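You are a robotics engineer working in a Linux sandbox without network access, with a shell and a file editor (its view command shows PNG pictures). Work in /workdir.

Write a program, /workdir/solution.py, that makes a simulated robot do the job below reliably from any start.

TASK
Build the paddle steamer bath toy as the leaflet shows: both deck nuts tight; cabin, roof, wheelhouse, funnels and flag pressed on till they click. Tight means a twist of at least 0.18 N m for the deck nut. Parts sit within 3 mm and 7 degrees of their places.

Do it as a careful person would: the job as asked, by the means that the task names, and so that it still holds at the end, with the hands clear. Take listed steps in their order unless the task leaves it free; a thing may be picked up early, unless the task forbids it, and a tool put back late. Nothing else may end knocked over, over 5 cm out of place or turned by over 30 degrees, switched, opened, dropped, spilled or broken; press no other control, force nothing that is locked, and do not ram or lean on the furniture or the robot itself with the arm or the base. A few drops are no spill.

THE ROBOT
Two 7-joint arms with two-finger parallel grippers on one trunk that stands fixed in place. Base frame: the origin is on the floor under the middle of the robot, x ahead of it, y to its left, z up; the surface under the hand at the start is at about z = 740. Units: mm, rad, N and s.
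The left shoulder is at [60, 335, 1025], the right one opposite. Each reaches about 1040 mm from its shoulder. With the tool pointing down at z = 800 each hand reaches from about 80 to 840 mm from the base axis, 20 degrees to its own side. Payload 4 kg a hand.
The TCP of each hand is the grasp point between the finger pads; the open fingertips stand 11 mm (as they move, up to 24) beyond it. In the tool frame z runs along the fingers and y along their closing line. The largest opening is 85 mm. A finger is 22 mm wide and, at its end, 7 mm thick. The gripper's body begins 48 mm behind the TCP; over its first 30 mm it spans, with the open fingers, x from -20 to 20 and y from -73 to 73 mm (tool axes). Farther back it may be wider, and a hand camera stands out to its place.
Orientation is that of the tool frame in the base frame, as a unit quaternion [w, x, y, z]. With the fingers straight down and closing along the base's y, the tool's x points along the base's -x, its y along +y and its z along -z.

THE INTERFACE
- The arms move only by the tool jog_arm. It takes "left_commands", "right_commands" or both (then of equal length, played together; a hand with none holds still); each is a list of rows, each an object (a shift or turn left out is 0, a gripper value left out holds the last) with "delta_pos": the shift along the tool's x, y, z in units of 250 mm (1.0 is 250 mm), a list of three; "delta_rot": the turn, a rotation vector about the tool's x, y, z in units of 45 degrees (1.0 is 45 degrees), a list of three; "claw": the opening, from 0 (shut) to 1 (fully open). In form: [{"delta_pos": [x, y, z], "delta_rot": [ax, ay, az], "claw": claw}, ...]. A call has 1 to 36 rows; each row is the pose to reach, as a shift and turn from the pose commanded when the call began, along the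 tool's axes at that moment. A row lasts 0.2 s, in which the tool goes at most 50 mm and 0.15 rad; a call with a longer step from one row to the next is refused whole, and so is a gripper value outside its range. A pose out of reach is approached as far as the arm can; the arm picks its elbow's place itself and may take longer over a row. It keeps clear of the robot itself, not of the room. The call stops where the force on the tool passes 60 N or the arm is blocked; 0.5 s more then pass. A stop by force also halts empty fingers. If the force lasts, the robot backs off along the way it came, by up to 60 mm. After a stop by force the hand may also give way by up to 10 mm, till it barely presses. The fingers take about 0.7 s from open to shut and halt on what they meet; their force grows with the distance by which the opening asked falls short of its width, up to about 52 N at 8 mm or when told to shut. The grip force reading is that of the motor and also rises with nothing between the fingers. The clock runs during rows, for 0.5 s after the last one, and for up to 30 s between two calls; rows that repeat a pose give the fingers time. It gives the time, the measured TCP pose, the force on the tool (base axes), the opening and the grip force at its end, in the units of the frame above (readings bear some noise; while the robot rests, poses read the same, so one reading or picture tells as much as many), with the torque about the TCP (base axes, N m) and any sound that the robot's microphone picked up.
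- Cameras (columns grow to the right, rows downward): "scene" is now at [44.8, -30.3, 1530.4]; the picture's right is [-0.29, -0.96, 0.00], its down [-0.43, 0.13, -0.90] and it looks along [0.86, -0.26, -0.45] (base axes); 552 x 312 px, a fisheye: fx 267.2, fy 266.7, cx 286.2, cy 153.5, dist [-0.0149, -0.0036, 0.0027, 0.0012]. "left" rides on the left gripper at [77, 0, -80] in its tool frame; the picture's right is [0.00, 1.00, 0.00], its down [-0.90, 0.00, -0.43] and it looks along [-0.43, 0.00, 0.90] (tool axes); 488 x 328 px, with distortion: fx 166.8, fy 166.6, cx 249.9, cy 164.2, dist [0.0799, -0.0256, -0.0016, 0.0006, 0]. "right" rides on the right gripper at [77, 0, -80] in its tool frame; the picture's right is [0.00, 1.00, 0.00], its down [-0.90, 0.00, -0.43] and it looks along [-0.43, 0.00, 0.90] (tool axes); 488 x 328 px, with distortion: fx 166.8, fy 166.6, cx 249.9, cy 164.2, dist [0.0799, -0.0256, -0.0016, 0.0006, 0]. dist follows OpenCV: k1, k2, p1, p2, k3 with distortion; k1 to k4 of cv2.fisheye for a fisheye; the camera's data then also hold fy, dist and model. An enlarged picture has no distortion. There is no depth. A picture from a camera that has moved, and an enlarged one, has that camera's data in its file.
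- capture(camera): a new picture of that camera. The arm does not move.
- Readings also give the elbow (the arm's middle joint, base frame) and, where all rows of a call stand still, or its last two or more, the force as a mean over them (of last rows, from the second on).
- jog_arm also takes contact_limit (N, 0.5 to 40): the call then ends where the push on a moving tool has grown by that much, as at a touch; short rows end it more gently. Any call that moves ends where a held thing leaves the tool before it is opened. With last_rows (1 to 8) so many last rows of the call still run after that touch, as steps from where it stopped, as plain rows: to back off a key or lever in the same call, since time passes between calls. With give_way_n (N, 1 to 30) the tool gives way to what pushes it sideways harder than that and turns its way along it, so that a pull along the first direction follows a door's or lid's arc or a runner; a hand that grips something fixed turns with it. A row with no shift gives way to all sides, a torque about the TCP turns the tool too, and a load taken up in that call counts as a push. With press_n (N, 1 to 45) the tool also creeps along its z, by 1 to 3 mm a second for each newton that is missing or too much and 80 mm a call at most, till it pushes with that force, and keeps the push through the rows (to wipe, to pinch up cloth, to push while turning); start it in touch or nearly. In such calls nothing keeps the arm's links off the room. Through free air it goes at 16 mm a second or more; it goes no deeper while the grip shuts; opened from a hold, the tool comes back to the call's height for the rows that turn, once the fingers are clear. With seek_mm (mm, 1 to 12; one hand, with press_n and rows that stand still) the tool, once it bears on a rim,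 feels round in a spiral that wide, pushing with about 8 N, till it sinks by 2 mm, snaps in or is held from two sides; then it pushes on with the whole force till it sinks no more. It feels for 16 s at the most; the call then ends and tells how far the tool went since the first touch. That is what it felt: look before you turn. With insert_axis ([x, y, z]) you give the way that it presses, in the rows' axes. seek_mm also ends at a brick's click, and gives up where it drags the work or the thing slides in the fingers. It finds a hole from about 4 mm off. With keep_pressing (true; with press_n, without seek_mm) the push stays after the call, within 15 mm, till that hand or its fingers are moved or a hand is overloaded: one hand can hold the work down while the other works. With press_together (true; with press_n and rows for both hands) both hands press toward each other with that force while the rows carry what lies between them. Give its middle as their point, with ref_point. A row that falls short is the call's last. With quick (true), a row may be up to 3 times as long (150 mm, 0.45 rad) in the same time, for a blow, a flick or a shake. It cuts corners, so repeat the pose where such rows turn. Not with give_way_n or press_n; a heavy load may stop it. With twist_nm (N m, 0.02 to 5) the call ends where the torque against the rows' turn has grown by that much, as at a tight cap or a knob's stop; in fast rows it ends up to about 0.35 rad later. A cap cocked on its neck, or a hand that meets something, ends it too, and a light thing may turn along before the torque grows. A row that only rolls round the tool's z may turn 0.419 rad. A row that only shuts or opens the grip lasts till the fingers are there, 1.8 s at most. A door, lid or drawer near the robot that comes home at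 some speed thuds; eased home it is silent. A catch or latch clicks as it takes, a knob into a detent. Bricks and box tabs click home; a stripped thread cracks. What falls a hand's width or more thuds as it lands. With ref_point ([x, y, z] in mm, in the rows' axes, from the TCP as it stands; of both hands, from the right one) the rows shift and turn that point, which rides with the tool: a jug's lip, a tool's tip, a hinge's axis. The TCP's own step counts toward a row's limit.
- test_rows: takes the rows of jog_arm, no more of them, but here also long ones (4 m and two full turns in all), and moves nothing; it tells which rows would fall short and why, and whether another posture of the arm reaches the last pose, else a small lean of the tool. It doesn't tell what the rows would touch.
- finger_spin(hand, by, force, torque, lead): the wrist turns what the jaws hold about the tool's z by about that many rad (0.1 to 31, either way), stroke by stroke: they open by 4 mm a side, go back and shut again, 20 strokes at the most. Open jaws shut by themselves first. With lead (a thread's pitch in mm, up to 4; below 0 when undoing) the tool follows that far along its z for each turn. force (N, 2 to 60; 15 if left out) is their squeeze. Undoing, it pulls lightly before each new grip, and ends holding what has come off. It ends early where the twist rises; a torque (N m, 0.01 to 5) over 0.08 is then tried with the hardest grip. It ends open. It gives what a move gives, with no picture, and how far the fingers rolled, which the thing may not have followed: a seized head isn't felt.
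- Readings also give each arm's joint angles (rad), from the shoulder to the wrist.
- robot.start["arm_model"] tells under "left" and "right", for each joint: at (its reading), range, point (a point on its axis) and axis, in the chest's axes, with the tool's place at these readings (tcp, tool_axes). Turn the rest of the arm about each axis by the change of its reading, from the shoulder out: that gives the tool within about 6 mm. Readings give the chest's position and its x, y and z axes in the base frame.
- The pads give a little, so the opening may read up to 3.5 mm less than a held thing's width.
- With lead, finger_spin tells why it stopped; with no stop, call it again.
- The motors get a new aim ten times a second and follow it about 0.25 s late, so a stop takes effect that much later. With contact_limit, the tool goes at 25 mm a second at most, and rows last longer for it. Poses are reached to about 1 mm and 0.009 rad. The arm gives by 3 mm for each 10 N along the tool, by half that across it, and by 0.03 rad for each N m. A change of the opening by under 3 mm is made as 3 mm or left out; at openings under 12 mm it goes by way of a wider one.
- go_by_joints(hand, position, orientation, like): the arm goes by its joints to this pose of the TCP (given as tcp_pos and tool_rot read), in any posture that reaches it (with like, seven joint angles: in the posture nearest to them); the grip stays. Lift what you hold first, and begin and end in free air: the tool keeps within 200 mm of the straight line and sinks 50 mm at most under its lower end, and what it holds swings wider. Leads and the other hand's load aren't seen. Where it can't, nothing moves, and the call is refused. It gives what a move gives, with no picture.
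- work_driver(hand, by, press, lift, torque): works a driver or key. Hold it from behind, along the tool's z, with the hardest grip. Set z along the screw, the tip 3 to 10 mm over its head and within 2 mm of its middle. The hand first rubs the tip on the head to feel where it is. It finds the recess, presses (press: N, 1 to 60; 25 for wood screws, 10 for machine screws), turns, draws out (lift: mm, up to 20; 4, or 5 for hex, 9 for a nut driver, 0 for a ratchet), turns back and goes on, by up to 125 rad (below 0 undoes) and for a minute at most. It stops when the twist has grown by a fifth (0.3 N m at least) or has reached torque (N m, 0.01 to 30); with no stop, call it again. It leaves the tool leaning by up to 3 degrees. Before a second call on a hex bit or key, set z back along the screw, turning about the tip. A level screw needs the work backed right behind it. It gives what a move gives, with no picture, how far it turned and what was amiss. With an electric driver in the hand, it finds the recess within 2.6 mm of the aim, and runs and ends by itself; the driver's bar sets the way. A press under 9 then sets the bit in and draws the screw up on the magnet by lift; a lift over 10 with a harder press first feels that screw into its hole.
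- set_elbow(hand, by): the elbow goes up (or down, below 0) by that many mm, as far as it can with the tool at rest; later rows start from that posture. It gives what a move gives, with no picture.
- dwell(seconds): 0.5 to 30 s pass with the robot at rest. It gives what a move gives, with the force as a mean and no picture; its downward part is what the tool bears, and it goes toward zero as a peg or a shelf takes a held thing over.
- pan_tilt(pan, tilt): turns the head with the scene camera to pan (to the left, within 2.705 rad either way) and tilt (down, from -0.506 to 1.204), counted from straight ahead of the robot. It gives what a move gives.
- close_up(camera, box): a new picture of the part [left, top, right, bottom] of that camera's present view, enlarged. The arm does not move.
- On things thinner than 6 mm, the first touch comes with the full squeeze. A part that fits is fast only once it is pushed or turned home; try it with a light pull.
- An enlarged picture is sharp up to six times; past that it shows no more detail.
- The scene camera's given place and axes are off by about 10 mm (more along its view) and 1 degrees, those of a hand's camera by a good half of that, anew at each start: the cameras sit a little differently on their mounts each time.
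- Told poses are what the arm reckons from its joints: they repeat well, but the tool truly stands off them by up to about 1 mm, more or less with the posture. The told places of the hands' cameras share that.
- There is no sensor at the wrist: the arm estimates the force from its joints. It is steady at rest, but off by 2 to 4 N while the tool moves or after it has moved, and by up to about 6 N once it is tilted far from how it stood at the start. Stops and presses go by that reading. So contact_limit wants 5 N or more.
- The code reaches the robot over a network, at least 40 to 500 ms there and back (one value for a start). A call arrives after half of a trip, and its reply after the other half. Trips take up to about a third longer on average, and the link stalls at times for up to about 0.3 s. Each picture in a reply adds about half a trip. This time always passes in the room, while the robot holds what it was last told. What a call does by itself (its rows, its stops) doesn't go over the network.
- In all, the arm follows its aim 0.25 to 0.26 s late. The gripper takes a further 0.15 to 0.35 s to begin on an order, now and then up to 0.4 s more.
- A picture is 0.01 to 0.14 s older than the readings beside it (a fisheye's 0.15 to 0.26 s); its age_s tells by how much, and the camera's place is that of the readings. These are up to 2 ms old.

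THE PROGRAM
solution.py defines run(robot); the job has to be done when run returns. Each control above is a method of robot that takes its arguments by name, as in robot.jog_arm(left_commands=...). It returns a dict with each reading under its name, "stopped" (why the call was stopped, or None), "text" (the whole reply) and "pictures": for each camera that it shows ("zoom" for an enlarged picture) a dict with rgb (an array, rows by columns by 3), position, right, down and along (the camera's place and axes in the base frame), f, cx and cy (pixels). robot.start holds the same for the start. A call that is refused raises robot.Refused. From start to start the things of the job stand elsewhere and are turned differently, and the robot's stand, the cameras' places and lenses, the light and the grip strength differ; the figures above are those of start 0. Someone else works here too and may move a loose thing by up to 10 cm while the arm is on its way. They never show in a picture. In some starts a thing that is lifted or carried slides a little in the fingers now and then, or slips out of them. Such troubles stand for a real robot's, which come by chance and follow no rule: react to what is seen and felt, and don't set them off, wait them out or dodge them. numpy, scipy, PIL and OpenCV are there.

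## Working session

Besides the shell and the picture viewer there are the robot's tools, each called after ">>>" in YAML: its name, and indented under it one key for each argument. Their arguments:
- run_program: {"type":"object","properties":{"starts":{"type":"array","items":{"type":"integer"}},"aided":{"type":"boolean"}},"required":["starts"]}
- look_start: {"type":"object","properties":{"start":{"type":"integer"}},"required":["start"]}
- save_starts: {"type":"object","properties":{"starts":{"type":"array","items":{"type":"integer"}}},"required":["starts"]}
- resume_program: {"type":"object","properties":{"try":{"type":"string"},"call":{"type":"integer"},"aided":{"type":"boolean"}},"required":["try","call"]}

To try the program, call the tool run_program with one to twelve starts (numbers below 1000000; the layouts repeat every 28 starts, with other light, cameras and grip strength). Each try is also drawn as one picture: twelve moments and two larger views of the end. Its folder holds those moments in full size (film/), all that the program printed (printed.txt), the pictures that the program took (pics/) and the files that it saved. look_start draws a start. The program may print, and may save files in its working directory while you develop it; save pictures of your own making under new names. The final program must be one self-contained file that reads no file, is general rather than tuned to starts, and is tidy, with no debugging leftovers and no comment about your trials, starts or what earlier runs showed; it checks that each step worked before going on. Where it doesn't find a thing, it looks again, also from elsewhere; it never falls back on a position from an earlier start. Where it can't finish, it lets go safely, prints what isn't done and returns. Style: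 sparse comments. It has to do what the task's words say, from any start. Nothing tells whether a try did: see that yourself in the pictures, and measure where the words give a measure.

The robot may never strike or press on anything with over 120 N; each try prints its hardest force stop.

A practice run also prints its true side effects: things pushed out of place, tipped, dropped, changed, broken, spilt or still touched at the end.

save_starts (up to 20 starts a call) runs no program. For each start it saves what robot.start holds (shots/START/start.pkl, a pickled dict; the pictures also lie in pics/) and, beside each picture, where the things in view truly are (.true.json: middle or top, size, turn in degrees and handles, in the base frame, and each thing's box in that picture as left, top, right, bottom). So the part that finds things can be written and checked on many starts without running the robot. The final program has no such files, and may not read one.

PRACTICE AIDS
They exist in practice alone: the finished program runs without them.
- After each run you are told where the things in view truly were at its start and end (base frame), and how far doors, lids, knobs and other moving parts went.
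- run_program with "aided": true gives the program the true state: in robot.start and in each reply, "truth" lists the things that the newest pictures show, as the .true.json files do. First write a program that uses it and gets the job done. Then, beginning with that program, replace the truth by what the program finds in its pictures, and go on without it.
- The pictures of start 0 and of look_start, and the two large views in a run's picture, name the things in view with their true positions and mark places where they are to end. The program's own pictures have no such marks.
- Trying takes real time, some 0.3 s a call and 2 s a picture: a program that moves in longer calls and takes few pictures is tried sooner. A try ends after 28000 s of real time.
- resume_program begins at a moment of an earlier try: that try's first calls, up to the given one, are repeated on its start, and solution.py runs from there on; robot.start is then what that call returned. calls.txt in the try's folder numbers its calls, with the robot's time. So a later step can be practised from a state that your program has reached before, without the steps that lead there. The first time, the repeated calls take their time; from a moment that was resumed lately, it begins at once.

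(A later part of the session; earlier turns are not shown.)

View /workdir/pics/m.png

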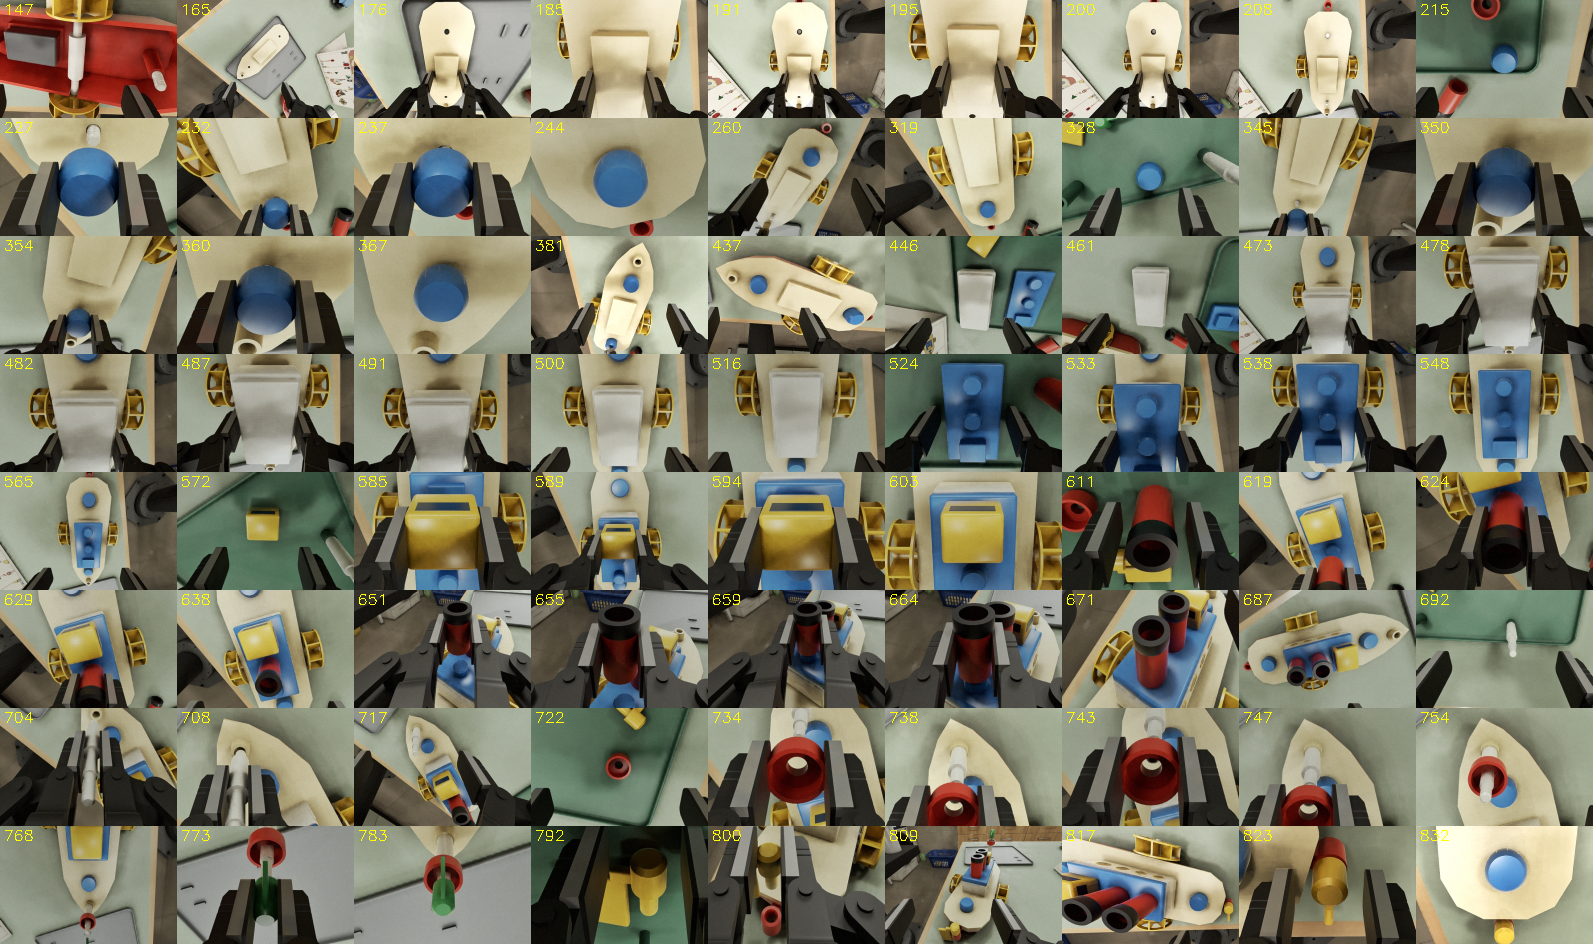

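>>> run_program:
  starts: [408,409,410,411,412,413,414,415]

```text
start 408: the program ran to its end; ended at 1616 s after 781 calls; force stops 0; side effects: none; picture: runs/041_start408/film.png
truly, at the start (base frame, mm): steamer hull middle [688.0, -1.0, 770.0], turned 153.0 degrees; ballast block middle [601.0, 269.0, 757.0], turned -81.0 degrees; paddle wheel axle middle [743.0, 238.0, 771.0], turned 152.0 degrees; steamer deck middle [684.0, 394.0, 754.0], turned 9.0 degrees; steamer mast middle [725.0, -398.0, 793.0], turned -90.0 degrees; lookout basket middle [567.0, -177.0, 747.0], turned -162.0 degrees; steamer rudder middle [643.0, -387.0, 749.0], turned -142.0 degrees; deck nut middle [603.0, -346.0, 752.0], turned 177.0 degrees; deck nut middle [601.0, -289.0, 752.0], turned 159.0 degrees; steamer cabin middle [788.0, -258.0, 762.0], turned -90.0 degrees; cabin roof middle [705.0, -258.0, 754.0], turned -90.0 degrees; steamer wheelhouse middle [877.0, -384.0, 753.0], turned -180.0 degrees; steamer funnel middle [635.0, -228.0, 766.0], turned -90.0 degrees; steamer funnel middle [697.0, -361.0, 755.0], turned 43.0 degrees; mast flag middle [669.0, -163.0, 744.0], turned -48.0 degrees; grey toy tray middle [693.0, 343.0, 745.0], turned -81.0 degrees
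truly, at the end (base frame, mm): steamer hull middle [600.0, 41.0, 770.0], turned -106.0 degrees; ballast block middle [609.0, 71.0, 758.0], turned -106.0 degrees; paddle wheel axle middle [594.0, 20.0, 773.0], turned 74.0 degrees; steamer deck middle [603.0, 49.0, 792.0], turned -106.0 degrees; steamer mast middle [634.0, 156.0, 836.0], turned -140.0 degrees; lookout basket middle [633.0, 156.0, 854.0], turned -168.0 degrees; steamer rudder middle [557.0, -105.0, 771.0], turned -107.0 degrees; deck nut middle [622.0, 118.0, 795.0], turned 89.0 degrees; deck nut middle [573.0, -49.0, 795.0], turned 80.0 degrees; steamer cabin middle [598.0, 35.0, 805.0], turned -106.0 degrees; cabin roof middle [598.0, 35.0, 828.0], turned -106.0 degrees; steamer wheelhouse middle [608.0, 66.0, 841.0], turned -106.0 degrees; steamer funnel middle [598.0, 33.0, 850.0], turned 179.0 degrees; steamer funnel middle [589.0, 2.0, 850.0], turned -166.0 degrees; mast flag middle [631.0, 147.0, 880.0], turned -106.0 degrees
The steamer is built.

start 409: the program ran to its end; ended at 1854 s after 828 calls; force stops 0; side effects: none; picture: runs/041_start409/film.png
truly, at the start (base frame, mm): steamer hull middle [665.0, -96.0, 770.0], turned 158.0 degrees; ballast block middle [648.0, 68.0, 753.0], turned -145.0 degrees; paddle wheel axle middle [739.0, 187.0, 773.0], turned -88.0 degrees; steamer deck middle [688.0, 297.0, 754.0], turned 2.0 degrees; steamer mast middle [725.0, -498.0, 793.0], turned -90.0 degrees; lookout basket middle [588.0, -423.0, 751.0], turned -36.0 degrees; steamer rudder middle [604.0, -476.0, 749.0], turned -56.0 degrees; deck nut middle [682.0, -505.0, 752.0], turned 5.0 degrees; deck nut middle [568.0, -356.0, 752.0], turned -74.0 degrees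; steamer cabin middle [788.0, -358.0, 762.0], turned -90.0 degrees; cabin roof middle [694.0, -412.0, 754.0], turned -50.0 degrees; steamer wheelhouse middle [867.0, -373.0, 753.0], turned -11.0 degrees; steamer funnel middle [648.0, -324.0, 755.0], turned -75.0 degrees; steamer funnel middle [618.0, -273.0, 751.0], turned 78.0 degrees; mast flag middle [614.0, -377.0, 748.0], turned 116.0 degrees; grey toy tray middle [691.0, 245.0, 745.0], turned -88.0 degrees
truly, at the end (base frame, mm): steamer hull middle [568.0, -57.0, 770.0], turned -91.0 degrees; ballast block middle [569.0, -27.0, 758.0], turned -91.0 degrees; paddle wheel axle middle [567.0, -79.0, 773.0], turned -91.0 degrees; steamer deck middle [569.0, -49.0, 792.0], turned -91.0 degrees; steamer mast middle [572.0, 62.0, 836.0], turned -155.0 degrees; lookout basket middle [572.0, 62.0, 854.0], turned -58.0 degrees; steamer rudder middle [565.0, -210.0, 771.0], turned -91.0 degrees; deck nut middle [570.0, 23.0, 795.0], turned 50.0 degrees; deck nut middle [566.0, -151.0, 795.0], turned 11.0 degrees; steamer cabin middle [569.0, -64.0, 805.0], turned 89.0 degrees; cabin roof middle [569.0, -64.0, 828.0], turned -91.0 degrees; steamer wheelhouse middle [569.0, -31.0, 841.0], turned 89.0 degrees; steamer funnel middle [569.0, -66.0, 850.0], turned -166.0 degrees; steamer funnel middle [568.0, -98.0, 850.0], turned -151.0 degrees; mast flag middle [571.0, 52.0, 880.0], turned -91.0 degrees
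The steamer is built.

start 410: the program ran to its end; ended at 1769 s after 837 calls; force stops 0; side effects: none; picture: runs/041_start410/film.png
truly, at the start (base frame, mm): steamer hull middle [687.0, 21.0, 770.0], turned -155.0 degrees; ballast block middle [599.0, 252.0, 757.0], turned -93.0 degrees; paddle wheel axle middle [747.0, 243.0, 773.0], turned -93.0 degrees; steamer deck middle [706.0, 357.0, 754.0], turned -3.0 degrees; steamer mast middle [717.0, -452.0, 793.0], turned -91.0 degrees; lookout basket middle [600.0, -387.0, 751.0], turned -87.0 degrees; steamer rudder middle [590.0, -447.0, 771.0], turned -1.0 degrees; deck nut middle [572.0, -279.0, 752.0], turned -91.0 degrees; deck nut middle [571.0, -337.0, 752.0], turned -91.0 degrees; steamer cabin middle [782.0, -313.0, 762.0], turned -91.0 degrees; cabin roof middle [699.0, -311.0, 754.0], turned -91.0 degrees; steamer wheelhouse middle [876.0, -374.0, 753.0], turned -7.0 degrees; steamer funnel middle [723.0, -391.0, 755.0], turned -41.0 degrees; steamer funnel middle [765.0, -402.0, 755.0], turned 92.0 degrees; mast flag middle [641.0, -300.0, 748.0], turned 163.0 degrees; grey toy tray middle [705.0, 305.0, 745.0], turned -93.0 degrees
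truly, at the end (base frame, mm): steamer hull middle [606.0, -38.0, 770.0], turned -86.0 degrees; ballast block middle [604.0, -7.0, 758.0], turned 94.0 degrees; paddle wheel axle middle [607.0, -60.0, 773.0], turned -86.0 degrees; steamer deck middle [606.0, -30.0, 792.0], turned -86.0 degrees; steamer mast middle [598.0, 82.0, 836.0], turned -101.0 degrees; lookout basket middle [598.0, 82.0, 854.0], turned -51.0 degrees; steamer rudder middle [616.0, -190.0, 771.0], turned -86.0 degrees; deck nut middle [600.0, 42.0, 795.0], turned -159.0 degrees; deck nut middle [612.0, -132.0, 795.0], turned -35.0 degrees; steamer cabin middle [607.0, -45.0, 805.0], turned 94.0 degrees; cabin roof middle [607.0, -45.0, 828.0], turned -86.0 degrees; steamer wheelhouse middle [605.0, -12.0, 841.0], turned 94.0 degrees; steamer funnel middle [607.0, -47.0, 850.0], turned 153.0 degrees; steamer funnel middle [609.0, -79.0, 850.0], turned -158.0 degrees; mast flag middle [599.0, 72.0, 880.0], turned -86.0 degrees
The steamer is built.

start 411: the program ran to its end; ended at 1567 s after 823 calls; force stops 0; side effects: none; picture: runs/041_start411/film.png
truly, at the start (base frame, mm): steamer hull middle [657.0, 8.0, 770.0], turned 113.0 degrees; ballast block middle [597.0, 282.0, 757.0], turned -88.0 degrees; paddle wheel axle middle [745.0, 285.0, 773.0], turned -88.0 degrees; steamer deck middle [695.0, 395.0, 754.0], turned 2.0 degrees; steamer mast middle [725.0, -398.0, 793.0], turned -90.0 degrees; lookout basket middle [577.0, -344.0, 751.0], turned -90.0 degrees; steamer rudder middle [637.0, -400.0, 749.0], turned 159.0 degrees; deck nut middle [571.0, -234.0, 752.0], turned -102.0 degrees; deck nut middle [577.0, -286.0, 752.0], turned -90.0 degrees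; steamer cabin middle [788.0, -258.0, 762.0], turned -90.0 degrees; cabin roof middle [705.0, -258.0, 754.0], turned -90.0 degrees; steamer wheelhouse middle [884.0, -304.0, 753.0], turned 112.0 degrees; steamer funnel middle [635.0, -228.0, 766.0], turned -90.0 degrees; steamer funnel middle [711.0, -346.0, 755.0], turned 60.0 degrees; mast flag middle [671.0, -179.0, 744.0], turned -179.0 degrees; grey toy tray middle [698.0, 343.0, 745.0], turned -88.0 degrees
truly, at the end (base frame, mm): steamer hull middle [583.0, 16.0, 770.0], turned -91.0 degrees; ballast block middle [583.0, 47.0, 758.0], turned 89.0 degrees; paddle wheel axle middle [583.0, -6.0, 773.0], turned -91.0 degrees; steamer deck middle [583.0, 24.0, 792.0], turned -91.0 degrees; steamer mast middle [585.0, 136.0, 836.0], turned -141.0 degrees; lookout basket middle [585.0, 136.0, 854.0], turned -66.0 degrees; steamer rudder middle [581.0, -136.0, 771.0], turned -90.0 degrees; deck nut middle [584.0, 96.0, 795.0], turned 153.0 degrees; deck nut middle [581.0, -78.0, 795.0], turned -78.0 degrees; steamer cabin middle [583.0, 9.0, 805.0], turned -91.0 degrees; cabin roof middle [583.0, 9.0, 828.0], turned -91.0 degrees; steamer wheelhouse middle [583.0, 42.0, 841.0], turned 89.0 degrees; steamer funnel middle [583.0, 7.0, 850.0], turned -43.0 degrees; steamer funnel middle [582.0, -25.0, 850.0], turned -166.0 degrees; mast flag middle [585.0, 126.0, 880.0], turned -91.0 degrees
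The steamer is built.

start 412: the program ran to its end; ended at 1831 s after 878 calls; force stops 0; side effects: none; picture: runs/041_start412/film.png
truly, at the start (base frame, mm): steamer hull middle [680.0, 104.0, 770.0], turned -15.0 degrees; ballast block middle [585.0, 254.0, 753.0], turned -6.0 degrees; paddle wheel axle middle [704.0, 316.0, 771.0], turned 34.0 degrees; steamer deck middle [675.0, 474.0, 754.0], turned 0.0 degrees; steamer mast middle [725.0, -298.0, 793.0], turned -90.0 degrees; lookout basket middle [577.0, -244.0, 751.0], turned -90.0 degrees; steamer rudder middle [644.0, -286.0, 749.0], turned -12.0 degrees; deck nut middle [571.0, -119.0, 752.0], turned 17.0 degrees; deck nut middle [578.0, -200.0, 752.0], turned -20.0 degrees; steamer cabin middle [788.0, -158.0, 762.0], turned -90.0 degrees; cabin roof middle [705.0, -158.0, 754.0], turned -90.0 degrees; steamer wheelhouse middle [861.0, -221.0, 753.0], turned 174.0 degrees; steamer funnel middle [644.0, -109.0, 755.0], turned -85.0 degrees; steamer funnel middle [670.0, -59.0, 751.0], turned -111.0 degrees; mast flag middle [749.0, -243.0, 748.0], turned 16.0 degrees; green toy tray middle [685.0, -210.0, 760.0], turned -90.0 degrees
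truly, at the end (base frame, mm): steamer hull middle [617.0, 82.0, 770.0], turned -120.0 degrees; ballast block middle [633.0, 108.0, 758.0], turned -120.0 degrees; paddle wheel axle middle [606.0, 62.0, 773.0], turned -120.0 degrees; steamer deck middle [621.0, 88.0, 792.0], turned -120.0 degrees; steamer mast middle [678.0, 184.0, 836.0], turned -123.0 degrees; lookout basket middle [678.0, 184.0, 854.0], turned -150.0 degrees; steamer rudder middle [541.0, -50.0, 771.0], turned -120.0 degrees; deck nut middle [657.0, 151.0, 795.0], turned -172.0 degrees; deck nut middle [570.0, 0.0, 795.0], turned -28.0 degrees; steamer cabin middle [614.0, 75.0, 805.0], turned -120.0 degrees; cabin roof middle [614.0, 75.0, 828.0], turned -120.0 degrees; steamer wheelhouse middle [630.0, 103.0, 841.0], turned -120.0 degrees; steamer funnel middle [596.0, 46.0, 850.0], turned -170.0 degrees; steamer funnel middle [613.0, 73.0, 850.0], turned 179.0 degrees; mast flag middle [673.0, 176.0, 880.0], turned -121.0 degrees
The steamer is built.

start 413: the program ran to its end; ended at 1779 s after 831 calls; force stops 0; side effects: none; picture: runs/041_start413/film.png
truly, at the start (base frame, mm): steamer hull middle [665.0, -64.0, 770.0], turned -22.0 degrees; ballast block middle [586.0, 226.0, 757.0], turned 84.0 degrees; paddle wheel axle middle [737.0, 232.0, 771.0], turned 34.0 degrees; steamer deck middle [674.0, 368.0, 754.0], turned 7.0 degrees; steamer mast middle [715.0, -398.0, 793.0], turned -91.0 degrees; lookout basket middle [572.0, -275.0, 751.0], turned 174.0 degrees; steamer rudder middle [584.0, -333.0, 750.0], turned -131.0 degrees; deck nut middle [597.0, -206.0, 752.0], turned 51.0 degrees; deck nut middle [665.0, -394.0, 752.0], turned -40.0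 degrees; steamer cabin middle [781.0, -260.0, 762.0], turned -91.0 degrees; cabin roof middle [698.0, -258.0, 754.0], turned -91.0 degrees; steamer wheelhouse middle [886.0, -322.0, 753.0], turned 101.0 degrees; steamer funnel middle [753.0, -340.0, 755.0], turned 103.0 degrees; steamer funnel middle [695.0, -338.0, 755.0], turned -138.0 degrees; mast flag middle [609.0, -280.0, 748.0], turned 10.0 degrees; green toy tray middle [677.0, -309.0, 760.0], turned -91.0 degrees
truly, at the end (base frame, mm): steamer hull middle [609.0, -9.0, 770.0], turned -122.0 degrees; ballast block middle [626.0, 17.0, 758.0], turned -122.0 degrees; paddle wheel axle middle [597.0, -27.0, 773.0], turned -122.0 degrees; steamer deck middle [614.0, -2.0, 792.0], turned -123.0 degrees; steamer mast middle [674.0, 92.0, 836.0], turned -151.0 degrees; lookout basket middle [674.0, 92.0, 854.0], turned 55.0 degrees; steamer rudder middle [528.0, -138.0, 771.0], turned -120.0 degrees; deck nut middle [652.0, 59.0, 795.0], turned 173.0 degrees; deck nut middle [559.0, -88.0, 795.0], turned 79.0 degrees; steamer cabin middle [606.0, -15.0, 805.0], turned 57.0 degrees; cabin roof middle [606.0, -15.0, 828.0], turned -123.0 degrees; steamer wheelhouse middle [624.0, 13.0, 841.0], turned 57.0 degrees; steamer funnel middle [587.0, -43.0, 850.0], turned 177.0 degrees; steamer funnel middle [605.0, -16.0, 850.0], turned 177.0 degrees; mast flag middle [669.0, 84.0, 880.0], turned -123.0 degrees
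The steamer is built.

start 414: the program ran to its end; ended at 1792 s after 856 calls; force stops 0; side effects: none; picture: runs/041_start414/film.png
truly, at the start (base frame, mm): steamer hull middle [718.0, 66.0, 770.0], turned 9.0 degrees; ballast block middle [640.0, 319.0, 757.0], turned -8.0 degrees; paddle wheel axle middle [769.0, 332.0, 773.0], turned -93.0 degrees; steamer deck middle [728.0, 446.0, 754.0], turned -3.0 degrees; steamer mast middle [775.0, -348.0, 793.0], turned -90.0 degrees; lookout basket middle [659.0, -275.0, 751.0], turned -132.0 degrees; steamer rudder middle [620.0, -321.0, 749.0], turned -85.0 degrees; deck nut middle [636.0, -87.0, 748.0], turned 168.0 degrees; deck nut middle [640.0, -223.0, 752.0], turned -29.0 degrees; steamer cabin middle [838.0, -208.0, 762.0], turned -90.0 degrees; cabin roof middle [755.0, -208.0, 754.0], turned -90.0 degrees; steamer wheelhouse middle [843.0, -320.0, 757.0], turned -90.0 degrees; steamer funnel middle [685.0, -178.0, 766.0], turned -90.0 degrees; steamer funnel middle [719.0, -110.0, 751.0], turned -79.0 degrees; mast flag middle [710.0, -313.0, 748.0], turned 149.0 degrees; green toy tray middle [735.0, -260.0, 760.0], turned -90.0 degrees
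truly, at the end (base frame, mm): steamer hull middle [667.0, 115.0, 770.0], turned -121.0 degrees; ballast block middle [683.0, 141.0, 758.0], turned 59.0 degrees; paddle wheel axle middle [656.0, 96.0, 773.0], turned -121.0 degrees; steamer deck middle [672.0, 121.0, 792.0], turned -121.0 degrees; steamer mast middle [730.0, 217.0, 836.0], turned 63.0 degrees; lookout basket middle [730.0, 217.0, 854.0], turned -11.0 degrees; steamer rudder middle [589.0, -16.0, 771.0], turned -121.0 degrees; deck nut middle [708.0, 183.0, 795.0], turned -122.0 degrees; deck nut middle [619.0, 34.0, 795.0], turned 9.0 degrees; steamer cabin middle [664.0, 109.0, 805.0], turned 59.0 degrees; cabin roof middle [664.0, 109.0, 828.0], turned -121.0 degrees; steamer wheelhouse middle [681.0, 137.0, 841.0], turned -121.0 degrees; steamer funnel middle [663.0, 107.0, 850.0], turned -47.0 degrees; steamer funnel middle [646.0, 79.0, 850.0], turned -166.0 degrees; mast flag middle [724.0, 208.0, 880.0], turned -121.0 degrees
The steamer is built.

start 415: the program ran to its end; ended at 1971 s after 802 calls; force stops 0; side effects: none; picture: runs/041_start415/film.png
truly, at the start (base frame, mm): steamer hull middle [690.0, -14.0, 770.0], turned -75.0 degrees; ballast block middle [614.0, 251.0, 757.0], turned 137.0 degrees; paddle wheel axle middle [729.0, 258.0, 773.0], turned -84.0 degrees; steamer deck middle [672.0, 365.0, 754.0], turned 6.0 degrees; steamer mast middle [717.0, -400.0, 793.0], turned -89.0 degrees; lookout basket middle [567.0, -350.0, 751.0], turned -89.0 degrees; steamer rudder middle [613.0, -396.0, 749.0], turned 37.0 degrees; deck nut middle [584.0, -262.0, 752.0], turned 98.0 degrees; deck nut middle [574.0, -149.0, 748.0], turned 133.0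 degrees; steamer cabin middle [871.0, -328.0, 758.0], turned 121.0 degrees; cabin roof middle [730.0, -295.0, 754.0], turned 6.0 degrees; steamer wheelhouse middle [786.0, -358.0, 757.0], turned -164.0 degrees; steamer funnel middle [705.0, -226.0, 755.0], turned -8.0 degrees; steamer funnel middle [615.0, -332.0, 755.0], turned 162.0 degrees; mast flag middle [665.0, -353.0, 748.0], turned -89.0 degrees; grey toy tray middle [679.0, 313.0, 745.0], turned -84.0 degrees
truly, at the end (base frame, mm): steamer hull middle [630.0, 19.0, 770.0], turned -77.0 degrees; ballast block middle [624.0, 50.0, 758.0], turned -77.0 degrees; paddle wheel axle middle [635.0, -2.0, 773.0], turned -78.0 degrees; steamer deck middle [629.0, 27.0, 792.0], turned -77.0 degrees; steamer mast middle [604.0, 136.0, 836.0], turned -137.0 degrees; lookout basket middle [604.0, 136.0, 854.0], turned -18.0 degrees; steamer rudder middle [663.0, -129.0, 771.0], turned -79.0 degrees; deck nut middle [612.0, 97.0, 795.0], turned 56.0 degrees; deck nut middle [650.0, -72.0, 795.0], turned -144.0 degrees; steamer cabin middle [632.0, 12.0, 805.0], turned -77.0 degrees; cabin roof middle [632.0, 12.0, 828.0], turned -77.0 degrees; steamer wheelhouse middle [625.0, 44.0, 841.0], turned -77.0 degrees; steamer funnel middle [633.0, 10.0, 850.0], turned -168.0 degrees; steamer funnel middle [640.0, -21.0, 850.0], turned -168.0 degrees; mast flag middle [607.0, 126.0, 880.0], turned -77.0 degrees
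The steamer is built.
```

```bash
cd /workdir && cmp solution.py final_040.py && cmp solution.py runs/041_start415/solution.py && python3 chk.py <<'E'
408 : steamer hull middle [600.0, 41.0, 770.0], turned -106.0 degrees; ballast block middle [609.0, 71.0, 758.0], turned -106.0 degrees; paddle wheel axle middle [594.0, 20.0, 773.0], turned 74.0 degrees; steamer deck middle [603.0, 49.0, 792.0], turned -106.0 degrees; steamer mast middle [634.0, 156.0, 836.0], turned -140.0 degrees; lookout basket middle [633.0, 156.0, 854.0], turned -168.0 degrees; steamer rudder middle [557.0, -105.0, 771.0], turned -107.0 degrees; deck nut middle [622.0, 118.0, 795.0], turned 89.0 degrees; deck nut middle [573.0, -49.0, 795.0], turned 80.0 degrees; steamer cabin middle [598.0, 35.0, 805.0], turned -106.0 degrees; cabin roof middle [598.0, 35.0, 828.0], turned -106.0 degrees; steamer wheelhouse middle [608.0, 66.0, 841.0], turned -106.0 degrees; steamer funnel middle [598.0, 33.0, 850.0], turned 179.0 degrees; steamer funnel middle [589.0, 2.0, 850.0], turned -166.0 degrees; mast flag middle [631.0, 147.0, 880.0], turned -106.0 degrees
409 : steamer hull middle [568.0, -57.0, 770.0], turned -91.0 degrees; ballast block middle [569.0, -27.0, 758.0], turned -91.0 degrees; paddle wheel axle middle [567.0, -79.0, 773.0], turned -91.0 degrees; steamer deck middle [569.0, -49.0, 792.0], turned -91.0 degrees; steamer mast middle [572.0, 62.0, 836.0], turned -155.0 degrees; lookout basket middle [572.0, 62.0, 854.0], turned -58.0 degrees; steamer rudder middle [565.0, -210.0, 771.0], turned -91.0 degrees; deck nut middle [570.0, 23.0, 795.0], turned 50.0 degrees; deck nut middle [566.0, -151.0, 795.0], turned 11.0 degrees; steamer cabin middle [569.0, -64.0, 805.0], turned 89.0 degrees; cabin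 roof middle [569.0, -64.0, 828.0], turned -91.0 degrees; steamer wheelhouse middle [569.0, -31.0, 841.0], turned 89.0 degrees; steamer funnel middle [569.0, -66.0, 850.0], turned -166.0 degrees; steamer funnel middle [568.0, -98.0, 850.0], turned -151.0 degrees; mast flag middle [571.0, 52.0, 880.0], turned -91.0 degrees
410 : steamer hull middle [606.0, -38.0, 770.0], turned -86.0 degrees; ballast block middle [604.0, -7.0, 758.0], turned 94.0 degrees; paddle wheel axle middle [607.0, -60.0, 773.0], turned -86.0 degrees; steamer deck middle [606.0, -30.0, 792.0], turned -86.0 degrees; steamer mast middle [598.0, 82.0, 836.0], turned -101.0 degrees; lookout basket middle [598.0, 82.0, 854.0], turned -51.0 degrees; steamer rudder middle [616.0, -190.0, 771.0], turned -86.0 degrees; deck nut middle [600.0, 42.0, 795.0], turned -159.0 degrees; deck nut middle [612.0, -132.0, 795.0], turned -35.0 degrees; steamer cabin middle [607.0, -45.0, 805.0], turned 94.0 degrees; cabin roof middle [607.0, -45.0, 828.0], turned -86.0 degrees; steamer wheelhouse middle [605.0, -12.0, 841.0], turned 94.0 degrees; steamer funnel middle [607.0, -47.0, 850.0], turned 153.0 degrees; steamer funnel middle [609.0, -79.0, 850.0], turned -158.0 degrees; mast flag middle [599.0, 72.0, 880.0], turned -86.0 degrees
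411 : steamer hull middle [583.0, 16.0, 770.0], turned -91.0 degrees; ballast block middle [583.0, 47.0, 758.0], turned 89.0 degrees; paddle wheel axle middle [583.0, -6.0, 773.0], turned -91.0 degrees; steamer deck middle [583.0, 24.0, 792.0], turned -91.0 degrees; steamer mast middle [585.0, 136.0, 836.0], turned -141.0 degrees; lookout basket middle [585.0, 136.0, 854.0], turned -66.0 degrees; steamer rudder middle [581.0, -136.0, 771.0], turned -90.0 degrees; deck nut middle [584.0, 96.0, 795.0], turned 153.0 degrees; deck nut middle [581.0, -78.0, 795.0], turned -78.0 degrees; steamer cabin middle [583.0, 9.0, 805.0], turned -91.0 degrees; cabin roof middle [583.0, 9.0, 828.0], turned -91.0 degrees; steamer wheelhouse middle [583.0, 42.0, 841.0], turned 89.0 degrees; steamer funnel middle [583.0, 7.0, 850.0], turned -43.0 degrees; steamer funnel middle [582.0, -25.0, 850.0], turned -166.0 degrees; mast flag middle [585.0, 126.0, 880.0], turned -91.0 degrees
412 : steamer hull middle [617.0, 82.0, 770.0], turned -120.0 degrees; ballast block middle [633.0, 108.0, 758.0], turned -120.0 degrees; paddle wheel axle middle [606.0, 62.0, 773.0], turned -120.0 degrees; steamer deck middle [621.0, 88.0, 792.0], turned -120.0 degrees; steamer mast middle [678.0, 184.0, 836.0], turned -123.0 degrees; lookout basket middle [678.0, 184.0, 854.0], turned -150.0 degrees; steamer rudder middle [541.0, -50.0, 771.0], turned -120.0 degrees; deck nut middle [657.0, 151.0, 795.0], turned -172.0 degrees; deck nut middle [570.0, 0.0, 795.0], turned -28.0 degrees; steamer cabin middle [614.0, 75.0, 805.0], turned -120.0 degrees; cabin roof middle [614.0, 75.0, 828.0], turned -120.0 degrees; steamer wheelhouse middle [630.0, 103.0, 841.0], turned -120.0 degrees; steamer funnel middle [596.0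, 46.0, 850.0], turned -170.0 degrees; steamer funnel middle [613.0, 73.0, 850.0], turned 179.0 degrees; mast flag middle [673.0, 176.0, 880.0], turned -121.0 degrees
413 : steamer hull middle [609.0, -9.0, 770.0], turned -122.0 degrees; ballast block middle [626.0, 17.0, 758.0], turned -122.0 degrees; paddle wheel axle middle [597.0, -27.0, 773.0], turned -122.0 degrees; steamer deck middle [614.0, -2.0, 792.0], turned -123.0 degrees; steamer mast middle [674.0, 92.0, 836.0], turned -151.0 degrees; lookout basket middle [674.0, 92.0, 854.0], turned 55.0 degrees; steamer rudder middle [528.0, -138.0, 771.0], turned -120.0 degrees; deck nut middle [652.0, 59.0, 795.0], turned 173.0 degrees; deck nut middle [559.0, -88.0, 795.0], turned 79.0 degrees; steamer cabin middle [606.0, -15.0, 805.0], turned 57.0 degrees; cabin roof middle [606.0, -15.0, 828.0], turned -123.0 degrees; steamer wheelhouse middle [624.0, 13.0, 841.0], turned 57.0 degrees; steamer funnel middle [587.0, -43.0, 850.0], turned 177.0 degrees; steamer funnel middle [605.0, -16.0, 850.0], turned 177.0 degrees; mast flag middle [669.0, 84.0, 880.0], turned -123.0 degrees
414 : steamer hull middle [667.0, 115.0, 770.0], turned -121.0 degrees; ballast block middle [683.0, 141.0, 758.0], turned 59.0 degrees; paddle wheel axle middle [656.0, 96.0, 773.0], turned -121.0 degrees; steamer deck middle [672.0, 121.0, 792.0], turned -121.0 degrees; steamer mast middle [730.0, 217.0, 836.0], turned 63.0 degrees; lookout basket middle [730.0, 217.0, 854.0], turned -11.0 degrees; steamer rudder middle [589.0, -16.0, 771.0], turned -121.0 degrees; deck nut middle [708.0, 183.0, 795.0], turned -122.0 degrees; deck nut middle [619.0, 34.0, 795.0], turned 9.0 degrees; steamer cabin middle [664.0, 109.0, 805.0], turned 59.0 degrees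; cabin roof middle [664.0, 109.0, 828.0], turned -121.0 degrees; steamer wheelhouse middle [681.0, 137.0, 841.0], turned -121.0 degrees; steamer funnel middle [663.0, 107.0, 850.0], turned -47.0 degrees; steamer funnel middle [646.0, 79.0, 850.0], turned -166.0 degrees; mast flag middle [724.0, 208.0, 880.0], turned -121.0 degrees
415 : steamer hull middle [630.0, 19.0, 770.0], turned -77.0 degrees; ballast block middle [624.0, 50.0, 758.0], turned -77.0 degrees; paddle wheel axle middle [635.0, -2.0, 773.0], turned -78.0 degrees; steamer deck middle [629.0, 27.0, 792.0], turned -77.0 degrees; steamer mast middle [604.0, 136.0, 836.0], turned -137.0 degrees; lookout basket middle [604.0, 136.0, 854.0], turned -18.0 degrees; steamer rudder middle [663.0, -129.0, 771.0], turned -79.0 degrees; deck nut middle [612.0, 97.0, 795.0], turned 56.0 degrees; deck nut middle [650.0, -72.0, 795.0], turned -144.0 degrees; steamer cabin middle [632.0, 12.0, 805.0], turned -77.0 degrees; cabin roof middle [632.0, 12.0, 828.0], turned -77.0 degrees; steamer wheelhouse middle [625.0, 44.0, 841.0], turned -77.0 degrees; steamer funnel middle [633.0, 10.0, 850.0], turned -168.0 degrees; steamer funnel middle [640.0, -21.0, 850.0], turned -168.0 degrees; mast flag middle [607.0, 126.0, 880.0], turned -77.0 degrees
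E
python3 - <<'E'
import glob,cv2,numpy as np
def num(f): return int(f.split('/')[-1].split('_')[0])
rows=[]
for s in range(408,416):
    fs=sorted(glob.glob(f'/workdir/runs/041_start{s}/pics/*_zoom.png'),key=num)
    im=cv2.resize(cv2.imread(fs[-3]),(400,268),interpolation=cv2.INTER_AREA); cv2.putText(im,str(s),(3,16),0,.6,(0,255,255),1); rows.append(im)
top=np.vstack([np.hstack(rows[:4]),np.hstack(rows[4:])])
fs=sorted(glob.glob('/workdir/runs/041_start415/pics/*_zoom.png'),key=num)
cv2.imwrite('/workdir/pics/m.png',top)
E
ls pics | head -30
```

```text
408  14 parts; worst 1.4 mm (mast flag), 0.7 deg (steamer rudder)
409  14 parts; worst 1.2 mm (steamer funnel), 0.5 deg (ballast block)
410  14 parts; worst 1.3 mm (steamer mast), 0.2 deg (paddle wheel axle)
411  14 parts; worst 1.1 mm (steamer wheelhouse), 0.9 deg (steamer rudder)
412  14 parts; worst 2.4 mm (steamer wheelhouse), 0.6 deg (mast flag)
413  14 parts; worst 1.8 mm (mast flag), 2.5 deg (steamer rudder)
414  14 parts; worst 1.4 mm (steamer mast), 0.2 deg (paddle wheel axle)
415  14 parts; worst 1.6 mm (steamer wheelhouse), 1.5 deg (steamer rudder)
all0.png
all1.png
m.png
m1.png
```

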